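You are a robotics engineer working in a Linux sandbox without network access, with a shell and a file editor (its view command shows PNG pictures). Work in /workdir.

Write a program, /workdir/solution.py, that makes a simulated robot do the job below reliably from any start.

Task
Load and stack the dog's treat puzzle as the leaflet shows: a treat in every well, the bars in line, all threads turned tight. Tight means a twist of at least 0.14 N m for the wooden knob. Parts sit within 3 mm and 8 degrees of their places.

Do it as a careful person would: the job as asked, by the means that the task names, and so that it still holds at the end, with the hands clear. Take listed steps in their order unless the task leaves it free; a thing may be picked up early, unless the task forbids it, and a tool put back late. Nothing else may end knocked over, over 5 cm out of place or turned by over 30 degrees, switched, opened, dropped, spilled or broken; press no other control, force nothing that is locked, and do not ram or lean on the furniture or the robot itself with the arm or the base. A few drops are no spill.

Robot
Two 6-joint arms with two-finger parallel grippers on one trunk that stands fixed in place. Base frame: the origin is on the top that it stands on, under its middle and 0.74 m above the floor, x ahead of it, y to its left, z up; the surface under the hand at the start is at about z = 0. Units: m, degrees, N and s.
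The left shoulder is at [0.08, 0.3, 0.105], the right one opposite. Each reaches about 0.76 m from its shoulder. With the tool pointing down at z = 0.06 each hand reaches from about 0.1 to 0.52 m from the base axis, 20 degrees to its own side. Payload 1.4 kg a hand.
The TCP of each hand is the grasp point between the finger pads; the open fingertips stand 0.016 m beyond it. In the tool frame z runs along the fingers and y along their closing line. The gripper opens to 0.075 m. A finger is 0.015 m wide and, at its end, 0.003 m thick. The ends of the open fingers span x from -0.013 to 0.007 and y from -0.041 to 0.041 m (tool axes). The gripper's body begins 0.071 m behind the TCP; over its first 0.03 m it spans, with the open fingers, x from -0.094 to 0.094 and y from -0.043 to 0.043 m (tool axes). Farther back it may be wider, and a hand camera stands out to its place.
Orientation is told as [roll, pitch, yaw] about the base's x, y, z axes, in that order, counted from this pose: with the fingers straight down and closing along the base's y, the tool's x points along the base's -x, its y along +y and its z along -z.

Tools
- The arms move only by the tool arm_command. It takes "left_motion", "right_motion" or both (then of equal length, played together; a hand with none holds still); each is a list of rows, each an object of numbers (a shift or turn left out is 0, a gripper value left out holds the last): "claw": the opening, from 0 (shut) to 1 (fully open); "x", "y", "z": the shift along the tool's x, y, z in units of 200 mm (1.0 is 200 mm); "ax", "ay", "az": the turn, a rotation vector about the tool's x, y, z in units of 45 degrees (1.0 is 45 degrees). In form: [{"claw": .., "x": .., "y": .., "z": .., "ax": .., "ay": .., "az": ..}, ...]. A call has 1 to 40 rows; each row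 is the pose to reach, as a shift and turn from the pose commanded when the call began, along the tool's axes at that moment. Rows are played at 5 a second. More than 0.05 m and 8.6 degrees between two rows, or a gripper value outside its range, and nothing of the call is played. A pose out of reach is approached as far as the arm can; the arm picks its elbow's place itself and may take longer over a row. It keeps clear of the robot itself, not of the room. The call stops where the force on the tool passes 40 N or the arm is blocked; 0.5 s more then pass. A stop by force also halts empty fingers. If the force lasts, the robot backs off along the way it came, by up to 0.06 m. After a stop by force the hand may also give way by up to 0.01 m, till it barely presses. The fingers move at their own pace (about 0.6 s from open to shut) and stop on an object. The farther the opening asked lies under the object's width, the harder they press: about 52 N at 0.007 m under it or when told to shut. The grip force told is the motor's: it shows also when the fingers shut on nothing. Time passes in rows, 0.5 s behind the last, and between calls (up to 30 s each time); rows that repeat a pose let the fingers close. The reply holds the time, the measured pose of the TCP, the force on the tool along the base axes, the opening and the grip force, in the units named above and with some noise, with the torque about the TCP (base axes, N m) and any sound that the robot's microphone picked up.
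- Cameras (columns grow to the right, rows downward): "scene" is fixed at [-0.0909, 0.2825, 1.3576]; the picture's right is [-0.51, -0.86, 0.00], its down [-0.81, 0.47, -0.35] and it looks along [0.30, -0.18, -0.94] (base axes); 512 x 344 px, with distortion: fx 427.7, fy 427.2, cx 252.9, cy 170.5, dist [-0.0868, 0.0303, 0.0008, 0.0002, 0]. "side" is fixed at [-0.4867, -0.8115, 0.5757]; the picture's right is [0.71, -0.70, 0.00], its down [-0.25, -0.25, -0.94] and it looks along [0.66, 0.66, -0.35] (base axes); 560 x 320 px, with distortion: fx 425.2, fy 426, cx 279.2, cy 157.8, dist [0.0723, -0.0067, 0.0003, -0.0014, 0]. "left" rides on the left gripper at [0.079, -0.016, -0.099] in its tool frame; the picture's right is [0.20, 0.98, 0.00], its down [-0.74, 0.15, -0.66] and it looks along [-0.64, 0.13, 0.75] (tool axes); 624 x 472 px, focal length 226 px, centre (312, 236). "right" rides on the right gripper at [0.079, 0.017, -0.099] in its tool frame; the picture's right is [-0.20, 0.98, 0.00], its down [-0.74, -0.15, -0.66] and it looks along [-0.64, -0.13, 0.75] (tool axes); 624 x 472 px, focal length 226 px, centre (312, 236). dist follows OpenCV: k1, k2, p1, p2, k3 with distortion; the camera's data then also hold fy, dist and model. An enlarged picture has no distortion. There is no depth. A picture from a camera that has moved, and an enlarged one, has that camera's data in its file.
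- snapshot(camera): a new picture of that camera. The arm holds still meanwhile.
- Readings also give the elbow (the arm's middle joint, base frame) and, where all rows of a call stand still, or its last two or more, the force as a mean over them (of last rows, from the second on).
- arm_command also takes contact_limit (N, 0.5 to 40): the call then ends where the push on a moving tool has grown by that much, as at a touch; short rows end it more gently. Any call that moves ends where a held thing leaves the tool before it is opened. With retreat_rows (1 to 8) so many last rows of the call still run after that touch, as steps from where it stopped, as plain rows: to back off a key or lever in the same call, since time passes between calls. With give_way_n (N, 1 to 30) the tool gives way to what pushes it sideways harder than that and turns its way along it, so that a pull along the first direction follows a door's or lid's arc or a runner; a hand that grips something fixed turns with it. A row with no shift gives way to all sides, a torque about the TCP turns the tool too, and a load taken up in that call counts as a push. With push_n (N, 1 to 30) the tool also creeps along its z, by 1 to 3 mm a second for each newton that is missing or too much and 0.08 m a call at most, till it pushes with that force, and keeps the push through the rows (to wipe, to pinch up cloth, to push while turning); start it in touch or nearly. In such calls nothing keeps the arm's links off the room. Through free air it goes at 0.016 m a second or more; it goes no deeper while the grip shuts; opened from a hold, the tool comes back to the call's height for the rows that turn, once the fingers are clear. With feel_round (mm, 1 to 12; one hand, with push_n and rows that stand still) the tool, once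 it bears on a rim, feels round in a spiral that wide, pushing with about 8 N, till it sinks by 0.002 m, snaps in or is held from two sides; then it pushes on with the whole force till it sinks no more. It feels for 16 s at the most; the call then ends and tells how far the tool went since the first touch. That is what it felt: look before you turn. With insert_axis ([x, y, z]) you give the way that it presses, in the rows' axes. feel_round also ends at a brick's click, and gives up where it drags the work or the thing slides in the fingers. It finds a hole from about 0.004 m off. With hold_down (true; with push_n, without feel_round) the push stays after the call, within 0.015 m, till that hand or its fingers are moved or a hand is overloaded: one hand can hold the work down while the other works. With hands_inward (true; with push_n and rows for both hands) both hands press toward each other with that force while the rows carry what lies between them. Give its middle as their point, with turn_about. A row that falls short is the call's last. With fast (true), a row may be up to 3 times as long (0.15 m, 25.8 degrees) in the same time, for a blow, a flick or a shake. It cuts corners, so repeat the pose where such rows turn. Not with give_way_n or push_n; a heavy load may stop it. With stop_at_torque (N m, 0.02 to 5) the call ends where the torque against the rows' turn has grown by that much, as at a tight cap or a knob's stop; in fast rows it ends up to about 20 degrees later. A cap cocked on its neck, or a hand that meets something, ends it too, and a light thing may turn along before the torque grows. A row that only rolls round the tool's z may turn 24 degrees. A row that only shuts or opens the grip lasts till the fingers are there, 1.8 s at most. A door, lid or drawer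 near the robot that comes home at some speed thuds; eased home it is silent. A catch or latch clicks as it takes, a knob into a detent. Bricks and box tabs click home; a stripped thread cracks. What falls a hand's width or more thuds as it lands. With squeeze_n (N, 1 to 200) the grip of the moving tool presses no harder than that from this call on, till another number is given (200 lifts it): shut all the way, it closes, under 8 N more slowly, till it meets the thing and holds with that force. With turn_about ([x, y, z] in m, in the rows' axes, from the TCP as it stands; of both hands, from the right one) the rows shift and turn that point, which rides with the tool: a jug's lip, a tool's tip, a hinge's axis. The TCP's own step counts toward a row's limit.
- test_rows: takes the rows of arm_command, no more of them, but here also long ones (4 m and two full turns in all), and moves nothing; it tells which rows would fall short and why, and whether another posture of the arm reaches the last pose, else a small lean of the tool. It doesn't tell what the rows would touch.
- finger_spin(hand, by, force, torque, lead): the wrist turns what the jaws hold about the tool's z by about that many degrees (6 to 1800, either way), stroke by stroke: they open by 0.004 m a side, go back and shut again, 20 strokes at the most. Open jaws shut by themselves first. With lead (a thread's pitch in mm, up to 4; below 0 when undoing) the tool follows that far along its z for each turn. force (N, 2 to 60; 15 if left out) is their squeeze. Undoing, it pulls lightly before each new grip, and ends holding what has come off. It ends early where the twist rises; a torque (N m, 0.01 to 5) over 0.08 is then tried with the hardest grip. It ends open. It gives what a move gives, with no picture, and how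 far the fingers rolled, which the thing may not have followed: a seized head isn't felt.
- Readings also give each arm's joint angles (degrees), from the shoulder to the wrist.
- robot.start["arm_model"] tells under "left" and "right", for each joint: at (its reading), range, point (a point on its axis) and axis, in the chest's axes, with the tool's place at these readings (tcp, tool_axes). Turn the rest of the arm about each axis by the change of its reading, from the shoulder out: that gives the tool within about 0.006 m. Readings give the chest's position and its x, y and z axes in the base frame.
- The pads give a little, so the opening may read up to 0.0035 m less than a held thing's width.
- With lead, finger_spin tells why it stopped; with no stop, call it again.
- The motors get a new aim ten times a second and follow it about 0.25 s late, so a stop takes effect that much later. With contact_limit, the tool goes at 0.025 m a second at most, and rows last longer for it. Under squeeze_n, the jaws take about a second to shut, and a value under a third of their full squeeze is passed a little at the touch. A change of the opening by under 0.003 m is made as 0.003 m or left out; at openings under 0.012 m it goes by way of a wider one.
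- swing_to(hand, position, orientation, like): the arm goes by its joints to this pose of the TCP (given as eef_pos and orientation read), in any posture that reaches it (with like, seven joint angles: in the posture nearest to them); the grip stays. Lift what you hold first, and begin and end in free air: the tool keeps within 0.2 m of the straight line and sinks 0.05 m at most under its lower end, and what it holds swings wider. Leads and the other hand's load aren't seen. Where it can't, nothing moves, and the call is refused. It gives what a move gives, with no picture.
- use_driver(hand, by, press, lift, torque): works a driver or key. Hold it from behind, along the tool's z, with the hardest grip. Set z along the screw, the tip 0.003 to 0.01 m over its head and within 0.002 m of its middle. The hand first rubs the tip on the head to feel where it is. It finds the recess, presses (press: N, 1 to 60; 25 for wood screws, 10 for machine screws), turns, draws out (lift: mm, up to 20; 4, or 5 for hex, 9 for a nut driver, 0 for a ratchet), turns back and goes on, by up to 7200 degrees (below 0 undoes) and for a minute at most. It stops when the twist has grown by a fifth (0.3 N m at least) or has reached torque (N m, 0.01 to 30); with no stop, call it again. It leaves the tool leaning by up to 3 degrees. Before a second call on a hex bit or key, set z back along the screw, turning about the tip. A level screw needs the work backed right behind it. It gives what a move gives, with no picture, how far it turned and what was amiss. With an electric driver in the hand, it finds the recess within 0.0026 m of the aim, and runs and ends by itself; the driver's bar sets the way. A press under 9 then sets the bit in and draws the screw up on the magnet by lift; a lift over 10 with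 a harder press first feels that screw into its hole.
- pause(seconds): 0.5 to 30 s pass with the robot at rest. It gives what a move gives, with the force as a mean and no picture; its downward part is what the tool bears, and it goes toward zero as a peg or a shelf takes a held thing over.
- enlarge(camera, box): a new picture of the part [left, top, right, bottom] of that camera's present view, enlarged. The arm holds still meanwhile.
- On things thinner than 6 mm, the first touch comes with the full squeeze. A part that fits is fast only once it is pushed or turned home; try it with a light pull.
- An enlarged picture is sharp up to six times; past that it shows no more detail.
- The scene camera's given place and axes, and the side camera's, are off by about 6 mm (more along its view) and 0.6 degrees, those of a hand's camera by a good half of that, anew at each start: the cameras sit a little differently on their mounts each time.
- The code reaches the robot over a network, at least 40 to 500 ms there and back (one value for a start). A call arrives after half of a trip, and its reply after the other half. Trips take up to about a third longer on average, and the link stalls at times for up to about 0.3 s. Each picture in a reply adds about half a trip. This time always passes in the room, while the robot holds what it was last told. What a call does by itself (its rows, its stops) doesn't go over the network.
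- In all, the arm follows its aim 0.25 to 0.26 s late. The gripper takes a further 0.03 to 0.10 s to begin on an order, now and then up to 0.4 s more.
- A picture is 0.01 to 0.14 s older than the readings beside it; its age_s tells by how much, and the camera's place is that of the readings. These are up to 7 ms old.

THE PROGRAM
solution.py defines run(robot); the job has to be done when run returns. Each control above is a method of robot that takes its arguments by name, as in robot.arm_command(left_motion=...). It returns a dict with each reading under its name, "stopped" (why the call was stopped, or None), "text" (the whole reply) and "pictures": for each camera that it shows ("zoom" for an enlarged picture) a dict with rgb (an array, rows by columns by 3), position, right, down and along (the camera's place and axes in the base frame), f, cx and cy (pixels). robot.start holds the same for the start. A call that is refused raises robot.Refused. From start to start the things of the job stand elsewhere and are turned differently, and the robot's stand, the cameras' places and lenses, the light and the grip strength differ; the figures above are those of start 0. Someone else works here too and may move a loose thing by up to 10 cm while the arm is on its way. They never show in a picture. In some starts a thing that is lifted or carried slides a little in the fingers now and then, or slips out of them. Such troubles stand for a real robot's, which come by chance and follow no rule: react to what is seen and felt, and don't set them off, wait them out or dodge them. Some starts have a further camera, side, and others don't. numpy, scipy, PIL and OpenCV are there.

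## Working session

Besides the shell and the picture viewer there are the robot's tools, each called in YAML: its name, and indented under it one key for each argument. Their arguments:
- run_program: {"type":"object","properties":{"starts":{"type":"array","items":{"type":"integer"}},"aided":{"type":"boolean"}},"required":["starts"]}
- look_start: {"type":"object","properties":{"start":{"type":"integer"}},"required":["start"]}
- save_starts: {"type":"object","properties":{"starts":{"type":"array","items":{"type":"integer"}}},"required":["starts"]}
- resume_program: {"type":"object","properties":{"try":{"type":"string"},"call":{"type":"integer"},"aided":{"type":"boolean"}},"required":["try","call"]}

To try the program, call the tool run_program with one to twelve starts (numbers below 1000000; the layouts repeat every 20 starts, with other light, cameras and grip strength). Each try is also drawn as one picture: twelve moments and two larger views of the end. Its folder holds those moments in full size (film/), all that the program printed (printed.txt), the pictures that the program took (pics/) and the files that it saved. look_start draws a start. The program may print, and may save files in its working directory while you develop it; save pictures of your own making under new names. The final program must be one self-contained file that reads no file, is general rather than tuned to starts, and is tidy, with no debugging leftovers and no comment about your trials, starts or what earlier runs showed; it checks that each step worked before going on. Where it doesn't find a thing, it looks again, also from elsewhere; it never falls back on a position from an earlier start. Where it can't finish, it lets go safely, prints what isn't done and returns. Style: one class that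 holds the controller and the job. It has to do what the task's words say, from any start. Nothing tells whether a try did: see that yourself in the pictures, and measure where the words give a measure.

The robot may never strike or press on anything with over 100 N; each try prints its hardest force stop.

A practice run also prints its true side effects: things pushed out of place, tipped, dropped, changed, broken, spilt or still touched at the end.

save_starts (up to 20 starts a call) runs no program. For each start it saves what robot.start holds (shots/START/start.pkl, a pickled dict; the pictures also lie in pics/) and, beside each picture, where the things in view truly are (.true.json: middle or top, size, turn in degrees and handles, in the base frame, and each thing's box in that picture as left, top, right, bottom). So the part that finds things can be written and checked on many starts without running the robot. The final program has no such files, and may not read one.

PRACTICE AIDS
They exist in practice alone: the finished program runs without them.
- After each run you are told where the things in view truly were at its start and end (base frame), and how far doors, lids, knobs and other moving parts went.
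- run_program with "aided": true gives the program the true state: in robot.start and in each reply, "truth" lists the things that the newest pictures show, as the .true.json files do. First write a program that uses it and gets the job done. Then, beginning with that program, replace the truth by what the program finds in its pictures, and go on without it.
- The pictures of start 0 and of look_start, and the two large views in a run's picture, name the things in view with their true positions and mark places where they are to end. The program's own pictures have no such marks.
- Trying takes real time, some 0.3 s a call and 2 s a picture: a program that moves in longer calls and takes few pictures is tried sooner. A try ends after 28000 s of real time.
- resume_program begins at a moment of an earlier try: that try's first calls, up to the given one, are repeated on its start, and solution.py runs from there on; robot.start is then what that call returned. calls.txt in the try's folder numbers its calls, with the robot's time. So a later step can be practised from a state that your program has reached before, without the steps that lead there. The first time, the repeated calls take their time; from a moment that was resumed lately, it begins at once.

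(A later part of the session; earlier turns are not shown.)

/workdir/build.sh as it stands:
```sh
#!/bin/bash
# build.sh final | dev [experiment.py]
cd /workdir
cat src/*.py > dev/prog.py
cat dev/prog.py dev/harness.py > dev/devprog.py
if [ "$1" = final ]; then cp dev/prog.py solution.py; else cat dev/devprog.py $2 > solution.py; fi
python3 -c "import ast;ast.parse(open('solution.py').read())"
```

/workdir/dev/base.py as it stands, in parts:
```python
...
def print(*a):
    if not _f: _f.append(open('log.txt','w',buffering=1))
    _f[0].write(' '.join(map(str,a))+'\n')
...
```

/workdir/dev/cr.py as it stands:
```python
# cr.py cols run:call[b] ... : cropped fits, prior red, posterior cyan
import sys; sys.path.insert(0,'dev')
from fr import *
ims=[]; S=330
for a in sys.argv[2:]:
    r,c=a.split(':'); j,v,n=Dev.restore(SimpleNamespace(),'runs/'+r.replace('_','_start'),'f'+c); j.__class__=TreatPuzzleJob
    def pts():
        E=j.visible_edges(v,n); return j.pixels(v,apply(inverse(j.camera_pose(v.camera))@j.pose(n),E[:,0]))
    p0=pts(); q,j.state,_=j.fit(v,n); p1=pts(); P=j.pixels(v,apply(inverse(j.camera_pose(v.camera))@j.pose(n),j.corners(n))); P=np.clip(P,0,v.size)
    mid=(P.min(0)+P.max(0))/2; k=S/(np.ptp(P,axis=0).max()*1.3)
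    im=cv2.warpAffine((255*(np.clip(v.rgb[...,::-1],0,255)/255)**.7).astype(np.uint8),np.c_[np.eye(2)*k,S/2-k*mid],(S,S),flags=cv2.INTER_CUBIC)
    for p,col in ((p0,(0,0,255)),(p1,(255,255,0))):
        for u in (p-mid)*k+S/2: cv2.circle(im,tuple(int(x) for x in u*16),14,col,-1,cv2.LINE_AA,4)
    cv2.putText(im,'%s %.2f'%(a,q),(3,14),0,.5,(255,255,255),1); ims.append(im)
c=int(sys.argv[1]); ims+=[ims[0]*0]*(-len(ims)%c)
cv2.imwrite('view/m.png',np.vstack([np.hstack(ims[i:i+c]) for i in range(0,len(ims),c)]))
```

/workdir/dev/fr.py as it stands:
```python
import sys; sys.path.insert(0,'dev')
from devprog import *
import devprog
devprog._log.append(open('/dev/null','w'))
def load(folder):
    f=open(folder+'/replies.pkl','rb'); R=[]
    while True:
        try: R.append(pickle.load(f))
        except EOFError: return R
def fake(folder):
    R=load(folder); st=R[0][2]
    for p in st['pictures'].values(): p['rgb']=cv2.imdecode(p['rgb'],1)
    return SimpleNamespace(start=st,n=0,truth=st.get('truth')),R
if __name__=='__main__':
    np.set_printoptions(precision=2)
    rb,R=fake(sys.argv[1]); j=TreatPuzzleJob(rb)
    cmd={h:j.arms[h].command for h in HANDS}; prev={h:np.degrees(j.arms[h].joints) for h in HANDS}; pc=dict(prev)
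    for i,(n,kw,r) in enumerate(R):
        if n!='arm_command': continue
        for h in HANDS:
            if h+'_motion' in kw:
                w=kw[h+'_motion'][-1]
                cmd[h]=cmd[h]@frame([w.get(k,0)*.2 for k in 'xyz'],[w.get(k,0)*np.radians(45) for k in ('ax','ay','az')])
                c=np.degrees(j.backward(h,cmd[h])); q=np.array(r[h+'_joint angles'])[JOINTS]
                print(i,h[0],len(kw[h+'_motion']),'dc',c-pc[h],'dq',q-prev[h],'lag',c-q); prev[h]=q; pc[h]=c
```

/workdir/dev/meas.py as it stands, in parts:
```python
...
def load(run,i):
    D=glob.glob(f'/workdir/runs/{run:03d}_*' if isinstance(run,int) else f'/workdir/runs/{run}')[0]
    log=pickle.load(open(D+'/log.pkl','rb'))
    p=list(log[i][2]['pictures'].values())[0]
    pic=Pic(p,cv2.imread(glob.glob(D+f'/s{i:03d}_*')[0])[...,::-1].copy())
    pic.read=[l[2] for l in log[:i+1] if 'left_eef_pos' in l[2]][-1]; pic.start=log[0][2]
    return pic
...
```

```bash
cd /workdir && python3 - <<'E'
import pickle
f=open('runs/030_start107/replies.pkl','rb')
for i in range(61):
    n,kw,r=pickle.load(f)
    if i in (56,59):
        print(i,n,kw); print(r['text'])
E
./A 030_107 36 48 | cut -c1-200; python3 dev/cr.py 2 030_107:049 030_107:068 2>&1 | tail -1
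```

```text
56 arm_command {'right_motion': [{'x': 0.0014524629747784956, 'y': 0.005020802226136101, 'z': 0.028027747439204213, 'ax': -0.010635231358881758, 'ay': 0.006083467690268657, 'az': 0.0009629885713103039}, {'x': 0.022727936554359368, 'y': 0.009592804298369922, 'z': 0.04736670023262297, 'ax': -0.02006718899965362, 'ay': 0.021367889605247624, 'az': 0.00284291859514871}, {'x': 0.026570264561987245, 'y': -0.00381968097974264, 'z': 0.05537846594778397, 'ax': -0.019395134084156815, 'ay': 0.023938815557118496, 'az': 0.01210731422204108}, {'x': 0.027547620996806743, 'y': -0.0040428186481566986, 'z': 0.05816352451098239, 'ax': -0.01986133890105988, 'ay': 0.024840581599474262, 'az': 0.012466897187257872}, {'x': 0.027547620996806743, 'y': -0.0040428186481566986, 'z': 0.05816352451098239, 'ax': -0.01986133890105988, 'ay': 0.024840581599474262, 'az': 0.012466897187257872}]}
time_s: 103.2
left_eef_pos: [0.0424, 0.5129, 0.1643]
left_orientation: [0.0, -2.7, 94.8]
left_force: [0.2, 2.0, 1.5]
left_torque: [0.02, -0.01, -0.05]
left_opening: 0.0749
left_grip_force: 0.0
left_joint angles: [-94.7, -5.0, 0.0, 100.0, 82.3, 90.0, 0.1]
left_elbow: [0.06, 0.2968, 0.3679]
right_eef_pos: [0.2841, 0.0174, 0.0344]
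right_orientation: [1.0, -14.8, 58.9]
right_force: [-1.7, -0.3, 2.5]
right_torque: [-0.04, 0.01, 0.02]
right_opening: 0.0147
right_grip_force: 19.3
right_joint angles: [54.3, 24.0, 0.0, 95.5, 45.9, 87.9, -4.4]
right_elbow: [0.1338, -0.1971, 0.346]
right joints allow a turn about the tool's z of: [120.0, -110.0]
chest position: [-0.0001, 0.0001, 0.1049]
chest axes: [[1.0, 0.0, 0.0], [0.0, 1.0, 0.0], [0.0, 0.0, 1.0]]
59 arm_command {'right_motion': [{'x': 0.00892980974784574, 'y': 0.0039968933273200336, 'z': 0.024996196821895616, 'ax': -0.008496987407252674, 'ay': 0.013700485500789155, 'az': 0.0009618239594912845}, {'x': 0.030622934904989824, 'y': 0.01009366756954011, 'z': 0.04306525167687259, 'ax': -0.019804251100507663, 'ay': 0.029029160134743208, 'az': 0.0027286296410720307}, {'x': 0.03474503808925583, 'y': -0.0021886105990137628, 'z': 0.050196832876298184, 'ax': -0.02051297928432987, 'ay': 0.031636071757136335, 'az': 0.011899873450358811}, {'x': 0.03581455515889717, 'y': -0.0020310083046788663, 'z': 0.05268736685495766, 'ax': -0.021448308030324548, 'ay': 0.032547261960675145, 'az': 0.012230641385355413}, {'x': 0.03581455515889717, 'y': -0.0020310083046788663, 'z': 0.05268736685495766, 'ax': -0.021448308030324548, 'ay': 0.032547261960675145, 'az': 0.012230641385355413}]}
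time_s: 106.4
left_eef_pos: [0.0425, 0.5131, 0.1642]
left_orientation: [0.0, -2.7, 94.7]
left_force: [-0.2, 0.3, -0.4]
left_torque: [0.02, -0.01, 0.03]
left_opening: 0.0749
left_grip_force: 0.1
left_joint angles: [-94.7, -4.9, 0.0, 100.0, 82.2, 90.0, 0.0]
left_elbow: [0.06, 0.2968, 0.3679]
right_eef_pos: [0.2849, 0.0184, 0.0359]
right_orientation: [1.0, -15.1, 58.9]
right_force: [0.6, 1.1, 0.5]
right_torque: [-0.09, -0.02, -0.03]
right_opening: 0.0133
right_grip_force: 15.4
right_joint angles: [54.3, 23.9, 0.0, 95.2, 45.9, 87.8, -4.4]
right_elbow: [0.1338, -0.1971, 0.346]
right joints allow a turn about the tool's z of: [120.0, -110.0]
chest position: [-0.0001, 0.0001, 0.1049]
chest axes: [[1.0, 0.0, 0.0], [0.0, 1.0, 0.0], [0.0, 0.0, 1.0]]
stops so far: 1, the hardest at 40 N
stopped in row 4 (right hand): the force on the tool passed its limit at 40 N (the readings are from after the stop); the commanded pose is now the measured one
 mv 36 r 1 [348.5 134. 35.7] err [0.3 0.4 0.4] [0.1 -0.1 0. ] F [-0.6, -1.3, -0.5] op 0.0154
 mv 37 r 4 T [348.5 134. 30.2] err [0.1 0.6 4.4] [-0.1 -0.1 -0.1] F [2.2, 4.7, 3.8] op 0.015
 grip 38 r 0.023 -> 0.0231 0.1
 mv 39 r 5 [348.5 134.7 61.8] err [-0.4 0.4 0.8] [0.2 -0. 0. ] F [-1.0, -1.0, -1.7] op 0.0231
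> inspect right beige treat 2 @ 39 t 77.0
 mv 40 r 5 [351.3 107.9 77.4] err [0.2 -0.2 -1.4] [-0.3 0.1 -0. ] F [-4.2, -5.1, -1.2] op 0.0749
 see 41 r beige treat 2 35 q=0.88 [352.8 140.5 11. ] [0. 60.4] moved [0.4 0.5 0.2] vs truth [-0.2 -0.5 -0.5] yaw 1.4 tilt 0
 see 41 r base 158 q=0.85 [316.9 81.6 -0.1] [0.1 58.5] moved [-0.3 0. -0. ] vs truth [-0.1 -1.4 0.4] yaw 0.5 tilt 0
= seated beige treat 2 [1.1 0. 1.9] @ 41
== checkpoint s1 call 41
 plan beige treat 1 0.90 right ease 0.85 turn 0/0 tilt 15 op 0.025 0.2s
> pick beige treat 1 @ 41 t 78.8
 plan beige treat 1 0.90 right ease 0.85 turn 0/0 tilt 15 op 0.025 0.2s
> approach beige treat 1 @ 41 t 78.8
 mv 42 r 15 [355.5 -182.5 55.3] err [-1.2 1. -1.1] [0. 0.2 -0.1] F [0.8, 0.7, 1.6] op 0.0241
 see 43 r beige treat 1 98 q=0.93 [355.7 -182.2 4. ] [0. 95.2] moved [0.5 -1. -0. ] vs truth [-0.3 -3.2 -0.5] yaw 0.2 tilt 0
> take beige treat 1 @ 43 t 83.6
 mv 44 r 3 [355.8 -183.4 45.2] err [-0.3 -0.3 -1.2] [-0. 0.1 0.2] F [1.5, 0.8, 0.7] op 0.0241
 mv 45 r 5 [355.8 -183.4 25.2] err [-0.7 -0.6 0.8] [-0. 0.1 0. ] F [0.6, 0.3, 1.1] op 0.0241
 grip 46 r 0 -> 0.015 19.0
 mv 47 r 5 [355.2 -183.7 50.1] err [0.2 0.3 -0.4] [-0.1 0.2 -0. ] F [-0.9, 0.5, -2.0] op 0.015
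> place right @ 47 t 90.6
 mv 48 r 13 [295.8 12.6 63.9] err [0.1 -0.7 0.8] [-0.1 0. 0. ] F [0.6, -0.1, 1.4] op 0.015
```

```bash
cd /workdir && grep -rhoE "passed its limit at [0-9]+ N" runs/*/log.txt runs/*/printed.txt runs/*/calls.txt 2>/dev/null | sort | uniq -c; grep -rlE "passed its limit" runs/*/log.txt runs/*/printed.txt; sed -n 55,66p runs/030_start107/calls.txt | cut -c1-200
```

```text
      4 passed its limit at 40 N
runs/025_start60/log.txt
runs/030_start107/log.txt
55 101.6 s arm_command
56 103.2 s arm_command
57 104.2 s arm_command
58 105.1 s arm_command
59 106.4 s arm_command
60 107.4 s arm_command
61 108.3 s arm_command
62 109.3 s arm_command
63 110.3 s arm_command
64 111.8 s arm_command
65 113.4 s arm_command
66 115.1 s arm_command
```

View /workdir/view/m.png

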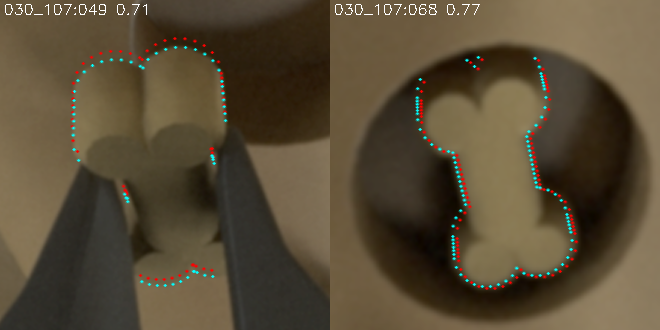

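```bash
cd /workdir && python3 - <<'E'
import glob,re,collections
rows=[]
for f in sorted(glob.glob('runs/02[3-9]_*/log.txt')+glob.glob('runs/030_*/log.txt')):
    mode=None; cur=collections.defaultdict(list)
    for l in open(f):
        if l.startswith('> '): mode=l.split()[1]
        m=re.match(r'\s+see (\d+) (\w) (base|\w+ bar) (\d+) q=([\d.]+)',l)
        if m and mode=='place': cur[int(m[1])].append((m[3],int(m[4]),float(m[5])))
    for n,v in cur.items():
        if v[0][0]=='base':
            margin=max(q-(0.52 if k=='base' else 0.7) for k,_,q in v)
            rows.append((round(margin,2),f.split('/')[1],n,v))
rows.sort()
print(len(rows))
for r in rows[:16]: print(r)
E
python3 dev/cr.py 2 030_102:191 030_102:210 2>&1 | tail -1; grep -E "see (209|210|211)" runs/030_start102/log.txt | cut -c1-100
```

```text
356
(-0.52, '025_start60', 196, [('base', 7, 0.0), ('blue bar', 15, 0.0)])
(-0.16, '025_start60', 171, [('base', 56, 0.36), ('blue bar', 13, 0.0)])
(-0.03, '030_start102', 191, [('base', 97, 0.41), ('red bar', 87, 0.67)])
(0.02, '025_start60', 85, [('base', 49, 0.54)])
(0.05, '025_start30', 365, [('base', 105, 0.54), ('red bar', 135, 0.75)])
(0.05, '025_start73', 236, [('base', 111, 0.57), ('red bar', 99, 0.7)])
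(0.06, '024_start30', 132, [('base', 82, 0.58)])
(0.07, '023_start15', 69, [('base', 81, 0.59)])
(0.08, '025_start66', 82, [('base', 78, 0.6)])
(0.09, '023_start2', 185, [('base', 44, 0.61), ('yellow bar', 77, 0.77)])
(0.09, '023_start5', 32, [('base', 159, 0.61)])
(0.09, '024_start26', 137, [('base', 80, 0.61), ('blue bar', 54, 0.68)])
(0.09, '024_start30', 205, [('base', 81, 0.6), ('blue bar', 55, 0.79)])
(0.09, '025_start16', 198, [('base', 92, 0.57), ('yellow bar', 110, 0.79)])
(0.09, '025_start30', 161, [('base', 133, 0.6), ('blue bar', 97, 0.79)])
(0.1, '023_start14', 80, [('base', 75, 0.62)])
  see 209 r knob 54 q=0.80 [296.2   4.7 108.3] [ 1.3 47.4] moved [ 0.  -0.   1.1] vs truth [-0.1 -1.
  see 210 r base 98 q=0.71 [267.9  29.9  -0. ] [ 0.1 17.5] moved [0.3 0.8 0. ] vs truth [-0.1 -1.2  
  see 210 r red bar 88 q=0.72 [267.3  30.4  71.7] [ 0.4 17.4] moved [ 0.2  0.1 -0.7] vs truth [ 0.4 
```

View /workdir/runs/030_start102/fits/191.jpg

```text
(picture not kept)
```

```bash
cd /workdir && grep -E "TROUBLE" runs/025_start60/log.txt; ./A 025_60 160 172 | cut -c1-160; ./A 025_60 190 197 | cut -c1-160;  ./A 025_60 205 222 | cut -c1-160; diff <(sed -n '/def beside/,/def vantage/p' dev/final_027.py) <(sed -n '/def beside/,/def vantage/p' runs/025_start60/solution.py 2>/dev/null) | head -30; ls runs/025_start60
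```

```text
= TROUBLE the puzzle isn't where it was @ 171 ['fill', 'bring', 'place', 'sight_in']
= TROUBLE the puzzle isn't where it was @ 196 ['fill', 'bring', 'place', 'sight_in']
 mv 160 l 18 [450. 177.9 87.4] err [-1.5 1. -0.6] [0.1 0.1 -0.2] F [-5.4, 1.7, -2.3] op 0.0749
 see 161 l brown treat 2 108 q=0.69 [438.2 165.5 32.8] [0.1 -109.7] moved [-0.9 0.8 -0. ] vs truth [-0.9 -0.5 -0.7] yaw -0.7 tilt 0
 see 161 l blue bar 186 q=0.95 [416.6 100.6 27.7] [0.1 -109.1] moved [-0.3 0.6 -0.1] vs truth [-0.4 -1.4 -0.3] yaw -0.1 tilt 0
= seated brown treat 2 [0.4 0. 0.6] @ 161
== checkpoint s5 call 161
 plan yellow bar 1.02 left ease 0.93 turn 0/0 tilt 20 op 0.072 0.0s
> pick yellow bar @ 161 t 333.3
 plan yellow bar 1.02 left ease 0.93 turn 0/0 tilt 20 op 0.072 0.0s
> approach yellow bar @ 161 t 333.3
 mv 162 l 22 [463.7 377.2 60. ] err [0.9 0.4 1.5] [0. -0.2 -0. ] F [0.1, -0.4, 0.9] op 0.072
 see 163 l yellow bar 182 q=0.98 [465.9 379.6 4.1] [0.1 89.9] moved [2. 0.1 -0.1] vs truth [0.9 -0.4 0.1] yaw -0.1 tilt 0
 see 163 l parts tray 55 q=0.84 [379.4 379.2 -0.1] [0. -0.2] moved [0.5 -0.2 -0.2] vs truth [-0.6 -0.8 -0.1] yaw 89.8 tilt 0
> take yellow bar @ 163 t 339.2
 mv 164 l 3 [465.5 377.1 50.2] err [-0.5 0.2 -1. ] [-0.2 0.3 0.1] F [-0.6, 0.3, 2.3] op 0.072
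 mv 165 l 6 [465.6 377.1 25.2] err [-1.1 0.1 -1.4] [-0.2 0.3 -0. ] F [-0.9, -0.3, 0.1] op 0.072
 grip 166 l 0 -> 0.0557 51.6
 mv 167 l 5 [465.1 377. 48.4] err [-0.9 -0.1 -3.5] [-0.1 0.4 0. ] F [0.0, 0.5, -2.6] op 0.0557
> place left @ 167 t 346.4
 mv 169 l 42 [362.5 122. 128.1] err [-1.6 0.5 -1.2] [0.3 0.4 0. ] F [4.0, -1.1, -0.3] op 0.0557
 see 170 l yellow bar 177 q=0.82 [360.2 120.9 107.4] [0.5 -109.3] moved [0.1 0.7 0.2] vs truth [-0.8 -1.2 0.4] yaw -0.3 tilt 1
 see 171 l base 56 q=0.36 [416.1 100.3 -0.2] [0. 70.5] moved [-2.3 -0.2 -0.6] vs truth [-1.9 -0.7 0.3] yaw -0.5 tilt 0
 see 171 l blue bar 13 q=0.00 [416.5 100.7 27.8] [0.1 -109.1] moved [0. 0. 0.] vs truth [-0.5 -1.3 -0.2] yaw -0.1 tilt 0
= TROUBLE the puzzle isn't where it was @ 171 ['fill', 'bring', 'place', 'sight_in']
== checkpoint w call 171
> let_go @ 171 t 356.4
> put_down left @ 171 t 356.4
 mv 190 l 1 [466.2 375. 23.9] err [-0.4 0. -0.5] [0. 0.1 0. ] F [1.5, 0.6, -0.5] op 0.0717
 grip 191 l 0 -> 0.0557 51.4
 mv 192 l 5 [465.4 375. 48.3] err [-2.6 -0.5 -3.9] [-0.1 0.5 -0. ] F [0.3, -1.0, -2.7] op 0.0557
> place left @ 192 t 394.2
 mv 194 l 44 [363.9 124. 128. ] err [-2.3 1.9 -0.7] [0.5 0.4 -0.1] F [4.0, -1.7, 0.9] op 0.0557
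 see 195 l yellow bar 185 q=0.79 [359.7 121.4 108.5] [0.6 -109.6] moved [0.1 0.4 0.3] vs truth [-0.2 -1.6 0.5] yaw -0.6 tilt 1
 see 196 l base 7 q=0.00 [417.3 99.6 -0.2] [0. 70.5] moved [0. 0. 0.] vs truth [-0.7 -1.4 0.3] yaw -0.5 tilt 0
 see 196 l blue bar 15 q=0.00 [416.8 100. 27.8] [0.1 -109.3] moved [0. 0. 0.] vs truth [-0.2 -2. -0.2] yaw -0.3 tilt 0
= TROUBLE the puzzle isn't where it was @ 196 ['fill', 'bring', 'place', 'sight_in']
== checkpoint w call 196
> let_go @ 196 t 404.7
> put_down left @ 196 t 404.7
 see 205 s parts tray 174 q=0.73 [379.9 379.8 -0.2] [0. -0.2] moved [-0. 0. -0.1] vs truth [-0.1 -0.1 -0.2] yaw 89.8 tilt 0
 see 206 s base 245 q=0.66 [417.4 99.6 -0.2] [0. 70.5] moved [0. -0. -0.1] vs truth [-0.6 -1.4 0.3] yaw -0.5 tilt 0
 see 207 s yellow bar 245 q=0.88 [465.5 381.6 4.2] [0.2 89.9] moved [-1.1 0.6 0.2] vs truth [0.5 -1.4 0.2] yaw -0.1 tilt 0
 see 208 s red bar 142 q=1.00 [294.9 379.3 4. ] [0. 89.8] moved [0. 0. 0.1] vs truth [-0.1 -0.7 -0. ] yaw -0.2 tilt 0
== checkpoint s5 call 209
 plan yellow bar 0.98 left ease 0.90 turn 0/0 tilt -12 op 0.072 0.0s
> pick yellow bar @ 209 t 427.6
 plan yellow bar 0.98 left ease 0.90 turn 0/0 tilt -12 op 0.072 0.0s
> approach yellow bar @ 209 t 427.6
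 mv 210 l 17 [465.5 387.8 59.3] err [-0.4 1.3 -0.3] [0.2 -0.2 -0. ] F [-5.0, -1.1, -0.1] op 0.0717
 see 211 l yellow bar 197 q=0.98 [466.3 380.1 4.3] [0.2 89.9] moved [1. -1.9 0.4] vs truth [1.3 -2.9 0.3] yaw -0.1 tilt 0
 see 211 l parts tray 53 q=0.92 [380. 379.6 -0.2] [0. -0.3] moved [-0.8 -0.4 -0.1] vs truth [-0. -0.4 -0.2] yaw 89.7 tilt 0
> take yellow bar @ 211 t 433.4
 mv 212 l 3 [466.8 386.7 49.5] err [0. 0.5 -0. ] [-0.2 0.1 -0.2] F [1.1, 1.2, 1.3] op 0.0717
 mv 213 l 6 [466.7 386.6 24.5] err [-1.5 -0. -1.3] [-0.2 0.3 -0. ] F [-0.3, -0.7, 1.2] op 0.0717
 mv 214 l 1 [466.8 386.7 23.2] err [0.8 0.5 -0.1] [0.2 -0.2 0. ] F [1.8, 1.0, 0.2] op 0.0717
 grip 215 l 0 -> 0.0557 52.2
 mv 216 l 5 [468. 387.3 48. ] err [-1.2 -0. -3.1] [-0. 0.4 -0. ] F [0.1, -0.6, -2.5] op 0.0557
> place left @ 216 t 441.6
 mv 217 l 21 [364.3 125.3 127.8] err [-0.9 1.1 -1.9] [0.9 0.3 -0.3] F [2.9, -1.0, 0.3] op 0.0557
 see 218 l yellow bar 116 q=0.92 [361.1 119.9 108. ] [0.5 70. ] moved [0.1 -0.4 0.8] vs truth [0.1 -3.2 1. ] yaw -0.0 tilt 1
 see 219 l base 92 q=0.86 [417.8 98.7 -0.2] [0. 70.9] moved [0.7 -1.7 0.5] vs truth [-0.2 -2.3 0.3] yaw -0.1 tilt 0
 see 219 l blue bar 120 q=0.94 [417. 99.2 27.8] [0.1 -109. ] moved [-0.4 -0.4 0.8] vs truth [0. -2.9 -0.2] yaw 0.0 tilt 0
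 mv 220 l 8 [419.7 104.9 123.3] err [-1.5 1.9 -1.4] [0.7 0.2 -0. ] F [-3.9, 1.3, -3.1] op 0.0557
 mv 221 l 1 [419.8 105.3 122.3] err [1.4 -0. 0.1] [0. -0.4 -0. ] F [3.1, -0.9, -0.5] op 0.0557
 mv 222 l 1 [419.8 105.3 122.5] err [0.2 -0. -0.3] [-0. -0. -0.] F [2.8, -0.1, -0.5] op 0.0557
3,4c3,4
<         step = -np.sign(self.mounts[hand][1, 3]) * (self.opening(hand) + 0.003) * pose[:3, 1]
<         poses = frame(turn("z", np.radians([0, 45, -45, 180, 135, -135]))[:, :3, :3] @ step) @ pose
---
>         step = np.sign(self.mounts[hand][1, 3]) * (self.opening(hand) + 0.003) * pose[:3, 1]
>         poses = frame(turn("z", np.radians([0, 180, 45, -45, 135, -135]))[:, :3, :3] @ step) @ pose
calls.txt
ck
film.png
fits
log.txt
printed.txt
replies.pkl
solution.py
```

```bash
cd /workdir && ./build.sh final && cp solution.py dev/final_031.py && rm -rf dev/src_031 && cp -r src dev/src_031 && wc -l solution.py && grep -n "#" solution.py | cut -c1-150; grep -nE "open\(|pickle|truth|print\(" solution.py; python3 - <<'E'
import ast,re
s=open('/workdir/solution.py').read(); t=ast.parse(s)
names=[n.name for n in ast.walk(t) if isinstance(n,ast.FunctionDef)]+[x.id for n in t.body if isinstance(n,ast.Assign) for tt in n.targets for x in ast.walk(tt) if isinstance(x,ast.Name)]+[a.asname or a.name for n in t.body if isinstance(n,(ast.Import,ast.ImportFrom)) for a in n.names]
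print('unused:',[n for n in names if len(re.findall(r'\b%s\b'%n,s))<2])
E
df -h /workdir | tail -1
```

```text
1492 solution.py
35:# Colours as the logarithms of red over green and of green over blue; the glossy bars' are taken pale, as in glare.
38:# Each thing's kind and colour.
47:# The leaflet's steps: what goes on what, how far along its length and how far above its underside.
61:# Ways to take each kind of part: the tool's turn, the fingertips' shift and height, the part's width there, the room
62:# to leave between it and the two fingers, and the tool's tilts about the closing line (best first).
152:# Straight stretches of one finger's outline, in the tool frame with y counted from its pad.
157:# Cuts through one finger: z, least x, greatest x, thickness.
278:    # ---- Kinematics ----
331:        # A wrong zero of the wrist's pitch turns the hand about its fingertips rather than about the joint.
359:    # ---- What is believed about the things ----
368:            # Errors: joint zeros, the foot's shift and tilt, the shoulder's sag, the camera's place on the hand.
451:    # ---- Moving ----
594:    # ---- Measuring in pictures ----
733:        # A tray's flared wall has no sharp edge.
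748:        # A bar's long sides still match when it has slid along itself, so the edges across it count half.
768:    # ---- Finding things ----
875:        # The place is known only relative to the camera, whose own error it shares.
959:    # ---- Planning ----
999:            # Nothing else may get between the fingers.
1077:    # ---- Handling things ----
1407:    # ---- The job ----
224:def footprint(form):
806:        top = np.vstack([share * footprint(form) for share in rings]) + [0, 0, form.height]
848:        points = footprint(self.form(name))
1044:        cells = np.rint((apply(poses, footprint(form))[..., :2] - WORKSPACE[:, 0]) / cell).astype(int)
1120:        beside = apply(up(0.03) @ self.pose(name), footprint(self.form(name)))
1480:                print(f"Setback: {trouble}")
1488:        print("The puzzle is loaded, in line and tight." if self.tight else f"Not done: {', '.join(undone)}.")
unused: ['__init__']
/dev/vda        252G  4.8G   77G   6% /
```

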